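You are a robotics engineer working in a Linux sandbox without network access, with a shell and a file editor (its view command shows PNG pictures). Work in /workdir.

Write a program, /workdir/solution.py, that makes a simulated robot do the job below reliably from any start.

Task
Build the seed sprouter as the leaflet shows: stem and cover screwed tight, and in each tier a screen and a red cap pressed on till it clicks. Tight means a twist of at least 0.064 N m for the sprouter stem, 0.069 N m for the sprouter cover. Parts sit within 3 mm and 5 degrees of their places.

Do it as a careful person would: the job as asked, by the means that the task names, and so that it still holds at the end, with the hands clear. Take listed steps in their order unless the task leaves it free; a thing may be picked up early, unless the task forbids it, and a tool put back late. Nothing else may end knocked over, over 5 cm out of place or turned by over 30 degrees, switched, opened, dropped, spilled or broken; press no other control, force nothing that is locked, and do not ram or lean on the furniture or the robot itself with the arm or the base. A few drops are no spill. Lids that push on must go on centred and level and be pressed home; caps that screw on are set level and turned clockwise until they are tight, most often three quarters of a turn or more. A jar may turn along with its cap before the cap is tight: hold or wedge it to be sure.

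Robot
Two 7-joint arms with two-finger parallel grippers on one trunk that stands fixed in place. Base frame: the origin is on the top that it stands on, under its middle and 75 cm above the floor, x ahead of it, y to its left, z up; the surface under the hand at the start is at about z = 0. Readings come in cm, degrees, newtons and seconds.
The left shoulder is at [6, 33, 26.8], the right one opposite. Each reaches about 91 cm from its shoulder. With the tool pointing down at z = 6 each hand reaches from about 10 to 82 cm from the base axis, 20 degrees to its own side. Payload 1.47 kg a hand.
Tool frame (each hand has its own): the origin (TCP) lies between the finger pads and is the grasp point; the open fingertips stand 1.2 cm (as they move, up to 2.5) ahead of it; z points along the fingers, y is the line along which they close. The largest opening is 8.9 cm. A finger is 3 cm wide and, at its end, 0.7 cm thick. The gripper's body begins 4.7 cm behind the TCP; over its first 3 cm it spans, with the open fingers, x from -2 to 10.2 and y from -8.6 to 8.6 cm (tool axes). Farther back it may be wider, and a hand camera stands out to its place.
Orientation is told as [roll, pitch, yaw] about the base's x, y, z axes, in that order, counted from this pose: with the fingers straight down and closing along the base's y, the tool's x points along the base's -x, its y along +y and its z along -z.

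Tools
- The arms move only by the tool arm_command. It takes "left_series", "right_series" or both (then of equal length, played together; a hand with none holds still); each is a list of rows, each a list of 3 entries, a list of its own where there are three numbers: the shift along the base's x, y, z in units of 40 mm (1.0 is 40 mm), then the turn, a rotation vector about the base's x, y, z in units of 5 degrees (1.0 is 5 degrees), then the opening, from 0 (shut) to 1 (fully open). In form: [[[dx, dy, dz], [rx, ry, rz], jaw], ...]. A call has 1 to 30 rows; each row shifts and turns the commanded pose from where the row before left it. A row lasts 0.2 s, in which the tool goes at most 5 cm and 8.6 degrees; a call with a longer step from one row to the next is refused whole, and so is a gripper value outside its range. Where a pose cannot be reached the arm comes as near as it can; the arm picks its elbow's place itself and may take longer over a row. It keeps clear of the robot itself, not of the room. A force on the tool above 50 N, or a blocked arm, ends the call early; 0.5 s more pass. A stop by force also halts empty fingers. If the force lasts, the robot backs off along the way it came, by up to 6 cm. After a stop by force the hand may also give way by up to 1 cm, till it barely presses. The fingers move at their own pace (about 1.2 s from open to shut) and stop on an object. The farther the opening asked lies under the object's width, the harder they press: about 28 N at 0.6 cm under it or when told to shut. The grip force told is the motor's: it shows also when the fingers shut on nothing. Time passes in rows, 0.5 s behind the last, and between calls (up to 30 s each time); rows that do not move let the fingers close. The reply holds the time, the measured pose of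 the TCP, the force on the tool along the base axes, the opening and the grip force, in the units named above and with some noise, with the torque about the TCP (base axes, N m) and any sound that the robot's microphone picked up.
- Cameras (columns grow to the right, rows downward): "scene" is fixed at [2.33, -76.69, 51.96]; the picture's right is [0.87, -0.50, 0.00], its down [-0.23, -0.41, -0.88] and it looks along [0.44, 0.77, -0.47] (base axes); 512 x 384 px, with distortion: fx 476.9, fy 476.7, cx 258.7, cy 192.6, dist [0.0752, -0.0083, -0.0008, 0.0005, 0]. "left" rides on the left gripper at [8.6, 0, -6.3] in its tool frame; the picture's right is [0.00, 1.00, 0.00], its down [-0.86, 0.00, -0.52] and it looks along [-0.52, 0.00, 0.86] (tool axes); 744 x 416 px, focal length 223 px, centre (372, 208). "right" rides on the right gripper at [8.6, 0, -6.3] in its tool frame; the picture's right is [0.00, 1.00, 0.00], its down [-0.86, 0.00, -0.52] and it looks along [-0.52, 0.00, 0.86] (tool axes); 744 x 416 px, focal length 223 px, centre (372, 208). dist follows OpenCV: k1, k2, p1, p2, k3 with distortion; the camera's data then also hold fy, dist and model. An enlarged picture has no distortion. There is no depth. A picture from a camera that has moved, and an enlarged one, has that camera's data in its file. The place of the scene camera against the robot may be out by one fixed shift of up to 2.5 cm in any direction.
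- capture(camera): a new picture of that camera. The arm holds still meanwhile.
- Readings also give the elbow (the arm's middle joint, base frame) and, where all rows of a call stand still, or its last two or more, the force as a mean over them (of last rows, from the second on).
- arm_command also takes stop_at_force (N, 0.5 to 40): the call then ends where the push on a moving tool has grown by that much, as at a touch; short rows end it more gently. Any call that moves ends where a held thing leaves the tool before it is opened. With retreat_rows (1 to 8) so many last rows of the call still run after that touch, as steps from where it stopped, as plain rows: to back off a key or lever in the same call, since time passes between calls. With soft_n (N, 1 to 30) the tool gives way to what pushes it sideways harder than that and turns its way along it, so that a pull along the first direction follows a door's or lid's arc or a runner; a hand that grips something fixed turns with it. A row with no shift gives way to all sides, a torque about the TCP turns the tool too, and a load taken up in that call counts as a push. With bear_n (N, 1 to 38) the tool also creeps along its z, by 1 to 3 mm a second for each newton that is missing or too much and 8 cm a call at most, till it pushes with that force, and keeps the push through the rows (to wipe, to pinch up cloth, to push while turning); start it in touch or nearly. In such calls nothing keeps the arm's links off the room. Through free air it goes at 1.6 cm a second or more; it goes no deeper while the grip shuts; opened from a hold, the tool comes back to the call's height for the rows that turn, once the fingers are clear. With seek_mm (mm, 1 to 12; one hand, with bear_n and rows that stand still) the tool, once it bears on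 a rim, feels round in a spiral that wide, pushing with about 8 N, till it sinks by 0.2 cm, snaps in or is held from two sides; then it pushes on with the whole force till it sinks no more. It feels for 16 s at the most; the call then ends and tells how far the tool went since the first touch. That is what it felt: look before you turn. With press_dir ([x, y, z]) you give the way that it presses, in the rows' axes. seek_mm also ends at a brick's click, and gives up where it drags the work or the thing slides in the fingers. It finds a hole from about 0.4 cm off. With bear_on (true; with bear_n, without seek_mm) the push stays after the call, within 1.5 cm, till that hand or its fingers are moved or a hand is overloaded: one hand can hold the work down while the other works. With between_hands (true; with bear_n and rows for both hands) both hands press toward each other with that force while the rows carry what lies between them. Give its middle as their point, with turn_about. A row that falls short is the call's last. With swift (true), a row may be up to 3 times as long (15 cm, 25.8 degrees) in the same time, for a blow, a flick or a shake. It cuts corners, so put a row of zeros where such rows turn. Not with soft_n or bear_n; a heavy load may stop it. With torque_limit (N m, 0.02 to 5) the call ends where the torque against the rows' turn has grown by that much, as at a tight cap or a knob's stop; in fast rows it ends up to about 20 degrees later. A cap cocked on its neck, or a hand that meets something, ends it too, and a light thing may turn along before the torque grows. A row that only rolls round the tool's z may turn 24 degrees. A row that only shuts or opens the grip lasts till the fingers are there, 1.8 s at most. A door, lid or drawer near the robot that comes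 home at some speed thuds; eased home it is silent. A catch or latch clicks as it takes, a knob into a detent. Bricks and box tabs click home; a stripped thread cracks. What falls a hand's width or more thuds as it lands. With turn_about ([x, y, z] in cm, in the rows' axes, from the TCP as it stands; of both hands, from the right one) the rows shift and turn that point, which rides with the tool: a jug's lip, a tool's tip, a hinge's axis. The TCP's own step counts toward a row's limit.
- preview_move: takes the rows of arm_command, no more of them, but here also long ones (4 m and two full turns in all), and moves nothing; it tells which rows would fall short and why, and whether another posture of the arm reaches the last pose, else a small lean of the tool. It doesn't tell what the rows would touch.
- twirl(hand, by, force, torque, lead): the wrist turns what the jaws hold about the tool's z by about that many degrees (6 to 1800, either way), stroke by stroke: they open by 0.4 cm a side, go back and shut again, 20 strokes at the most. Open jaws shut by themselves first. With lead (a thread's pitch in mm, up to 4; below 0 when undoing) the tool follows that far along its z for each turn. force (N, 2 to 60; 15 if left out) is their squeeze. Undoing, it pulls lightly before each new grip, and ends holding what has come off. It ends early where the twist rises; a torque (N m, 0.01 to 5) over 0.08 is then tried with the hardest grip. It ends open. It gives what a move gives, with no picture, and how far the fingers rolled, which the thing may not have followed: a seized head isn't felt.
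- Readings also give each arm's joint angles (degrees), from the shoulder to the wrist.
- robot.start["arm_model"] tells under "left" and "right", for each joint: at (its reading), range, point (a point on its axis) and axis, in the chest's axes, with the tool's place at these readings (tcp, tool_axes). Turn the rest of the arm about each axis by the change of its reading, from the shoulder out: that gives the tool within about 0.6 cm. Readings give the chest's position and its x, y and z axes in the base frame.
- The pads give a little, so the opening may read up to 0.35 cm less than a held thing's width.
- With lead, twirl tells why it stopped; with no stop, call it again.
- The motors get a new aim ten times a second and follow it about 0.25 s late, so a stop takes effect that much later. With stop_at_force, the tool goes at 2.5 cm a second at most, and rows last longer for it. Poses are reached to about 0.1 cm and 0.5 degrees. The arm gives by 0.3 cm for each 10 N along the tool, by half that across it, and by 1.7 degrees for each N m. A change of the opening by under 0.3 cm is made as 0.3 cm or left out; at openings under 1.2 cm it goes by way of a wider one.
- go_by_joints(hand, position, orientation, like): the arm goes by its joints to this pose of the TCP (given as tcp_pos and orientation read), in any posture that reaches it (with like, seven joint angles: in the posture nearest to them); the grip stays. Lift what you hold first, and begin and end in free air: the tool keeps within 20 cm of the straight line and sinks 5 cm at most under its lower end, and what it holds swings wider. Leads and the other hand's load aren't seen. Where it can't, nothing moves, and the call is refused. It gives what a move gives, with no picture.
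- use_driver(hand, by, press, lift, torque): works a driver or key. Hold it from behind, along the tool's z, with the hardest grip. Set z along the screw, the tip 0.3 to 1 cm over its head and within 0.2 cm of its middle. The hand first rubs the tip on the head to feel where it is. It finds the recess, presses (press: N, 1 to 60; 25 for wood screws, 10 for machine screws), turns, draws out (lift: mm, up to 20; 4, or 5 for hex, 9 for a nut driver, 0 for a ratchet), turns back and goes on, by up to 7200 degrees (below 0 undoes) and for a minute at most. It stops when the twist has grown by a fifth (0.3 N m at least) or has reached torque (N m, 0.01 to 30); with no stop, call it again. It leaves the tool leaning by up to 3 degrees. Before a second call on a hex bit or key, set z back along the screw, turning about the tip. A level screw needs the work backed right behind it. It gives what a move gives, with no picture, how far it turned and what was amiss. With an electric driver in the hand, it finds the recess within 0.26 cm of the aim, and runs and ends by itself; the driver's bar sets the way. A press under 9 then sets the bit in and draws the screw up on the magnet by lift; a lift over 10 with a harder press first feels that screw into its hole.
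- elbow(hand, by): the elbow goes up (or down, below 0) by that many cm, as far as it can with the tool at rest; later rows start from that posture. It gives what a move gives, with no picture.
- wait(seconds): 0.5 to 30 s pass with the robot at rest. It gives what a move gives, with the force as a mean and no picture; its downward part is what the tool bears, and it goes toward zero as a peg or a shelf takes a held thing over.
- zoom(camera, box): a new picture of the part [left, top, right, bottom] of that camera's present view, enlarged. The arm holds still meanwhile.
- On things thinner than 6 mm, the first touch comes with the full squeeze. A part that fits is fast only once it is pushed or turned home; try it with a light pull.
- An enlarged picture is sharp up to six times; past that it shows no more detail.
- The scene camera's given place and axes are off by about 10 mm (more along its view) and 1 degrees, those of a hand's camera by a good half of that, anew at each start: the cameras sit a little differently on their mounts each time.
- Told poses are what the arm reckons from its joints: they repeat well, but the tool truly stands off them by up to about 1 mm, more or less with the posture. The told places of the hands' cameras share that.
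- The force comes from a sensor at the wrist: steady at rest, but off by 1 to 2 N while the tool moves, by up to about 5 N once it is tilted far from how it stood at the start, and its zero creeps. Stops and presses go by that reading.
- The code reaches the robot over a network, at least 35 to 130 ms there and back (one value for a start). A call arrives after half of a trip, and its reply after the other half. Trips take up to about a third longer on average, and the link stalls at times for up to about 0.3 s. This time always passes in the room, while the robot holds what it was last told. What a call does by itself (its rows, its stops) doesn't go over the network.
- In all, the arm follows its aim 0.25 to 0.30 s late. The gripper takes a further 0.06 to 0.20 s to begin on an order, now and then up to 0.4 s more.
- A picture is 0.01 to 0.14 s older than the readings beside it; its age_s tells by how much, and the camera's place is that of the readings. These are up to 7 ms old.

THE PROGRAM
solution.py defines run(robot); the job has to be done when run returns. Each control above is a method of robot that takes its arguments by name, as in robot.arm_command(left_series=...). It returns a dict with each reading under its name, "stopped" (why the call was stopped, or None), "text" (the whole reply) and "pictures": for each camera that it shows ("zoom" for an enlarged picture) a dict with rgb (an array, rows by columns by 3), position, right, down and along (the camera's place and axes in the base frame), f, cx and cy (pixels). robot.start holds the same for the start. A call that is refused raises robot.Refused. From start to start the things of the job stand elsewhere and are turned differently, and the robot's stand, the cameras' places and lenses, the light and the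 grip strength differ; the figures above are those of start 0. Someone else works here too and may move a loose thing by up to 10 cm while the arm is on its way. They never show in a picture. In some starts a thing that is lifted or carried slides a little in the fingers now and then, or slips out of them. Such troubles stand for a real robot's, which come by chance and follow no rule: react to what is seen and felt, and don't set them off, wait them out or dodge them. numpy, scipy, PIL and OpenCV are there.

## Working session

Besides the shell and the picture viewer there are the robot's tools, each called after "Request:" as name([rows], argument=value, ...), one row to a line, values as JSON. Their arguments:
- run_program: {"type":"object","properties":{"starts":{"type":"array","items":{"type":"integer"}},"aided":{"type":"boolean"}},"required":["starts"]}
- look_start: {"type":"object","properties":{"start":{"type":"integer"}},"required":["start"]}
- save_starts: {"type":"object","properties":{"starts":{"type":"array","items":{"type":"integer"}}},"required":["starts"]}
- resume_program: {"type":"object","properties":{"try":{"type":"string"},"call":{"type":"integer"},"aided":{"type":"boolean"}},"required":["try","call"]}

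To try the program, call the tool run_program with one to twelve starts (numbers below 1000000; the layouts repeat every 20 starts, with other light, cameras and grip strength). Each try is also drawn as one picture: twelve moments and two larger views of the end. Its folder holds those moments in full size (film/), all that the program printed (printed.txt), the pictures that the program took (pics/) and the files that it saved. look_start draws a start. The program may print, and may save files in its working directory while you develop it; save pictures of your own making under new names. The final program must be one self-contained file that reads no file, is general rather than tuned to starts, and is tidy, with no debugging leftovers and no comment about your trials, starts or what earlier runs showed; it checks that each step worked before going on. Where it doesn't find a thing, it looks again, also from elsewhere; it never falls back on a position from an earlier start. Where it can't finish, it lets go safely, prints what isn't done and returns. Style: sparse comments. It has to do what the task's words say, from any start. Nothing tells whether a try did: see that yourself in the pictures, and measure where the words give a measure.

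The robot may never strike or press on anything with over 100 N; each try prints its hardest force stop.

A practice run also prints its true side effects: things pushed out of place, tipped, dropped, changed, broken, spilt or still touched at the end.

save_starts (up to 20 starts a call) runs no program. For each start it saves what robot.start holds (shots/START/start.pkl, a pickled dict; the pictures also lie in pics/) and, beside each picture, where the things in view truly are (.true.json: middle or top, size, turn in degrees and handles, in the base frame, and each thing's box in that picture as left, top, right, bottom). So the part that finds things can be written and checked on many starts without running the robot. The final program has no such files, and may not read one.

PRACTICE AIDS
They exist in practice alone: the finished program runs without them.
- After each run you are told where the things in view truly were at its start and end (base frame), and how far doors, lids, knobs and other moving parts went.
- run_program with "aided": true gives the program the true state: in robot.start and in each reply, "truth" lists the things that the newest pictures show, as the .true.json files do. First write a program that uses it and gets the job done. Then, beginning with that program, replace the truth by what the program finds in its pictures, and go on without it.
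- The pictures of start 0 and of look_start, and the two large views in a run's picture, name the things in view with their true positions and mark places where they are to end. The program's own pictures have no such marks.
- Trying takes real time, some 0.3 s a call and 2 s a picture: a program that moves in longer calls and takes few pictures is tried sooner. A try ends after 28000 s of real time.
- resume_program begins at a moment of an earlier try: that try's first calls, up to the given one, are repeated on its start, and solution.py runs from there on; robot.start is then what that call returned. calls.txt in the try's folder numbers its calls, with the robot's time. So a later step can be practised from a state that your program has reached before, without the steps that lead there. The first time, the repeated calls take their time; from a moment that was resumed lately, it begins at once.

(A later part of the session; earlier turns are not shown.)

View /workdir/runs/057_start333/film.png

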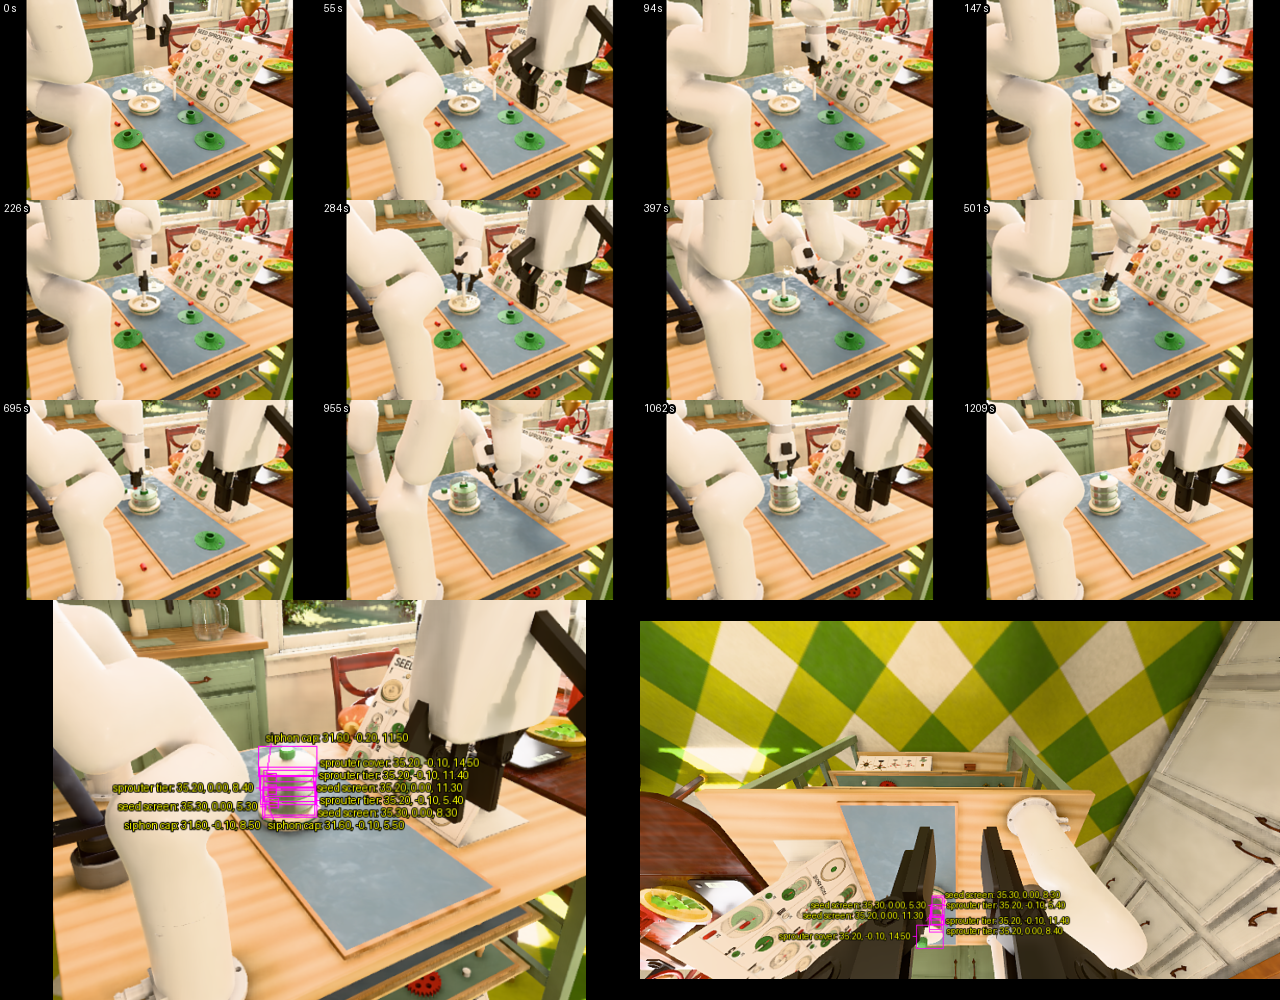

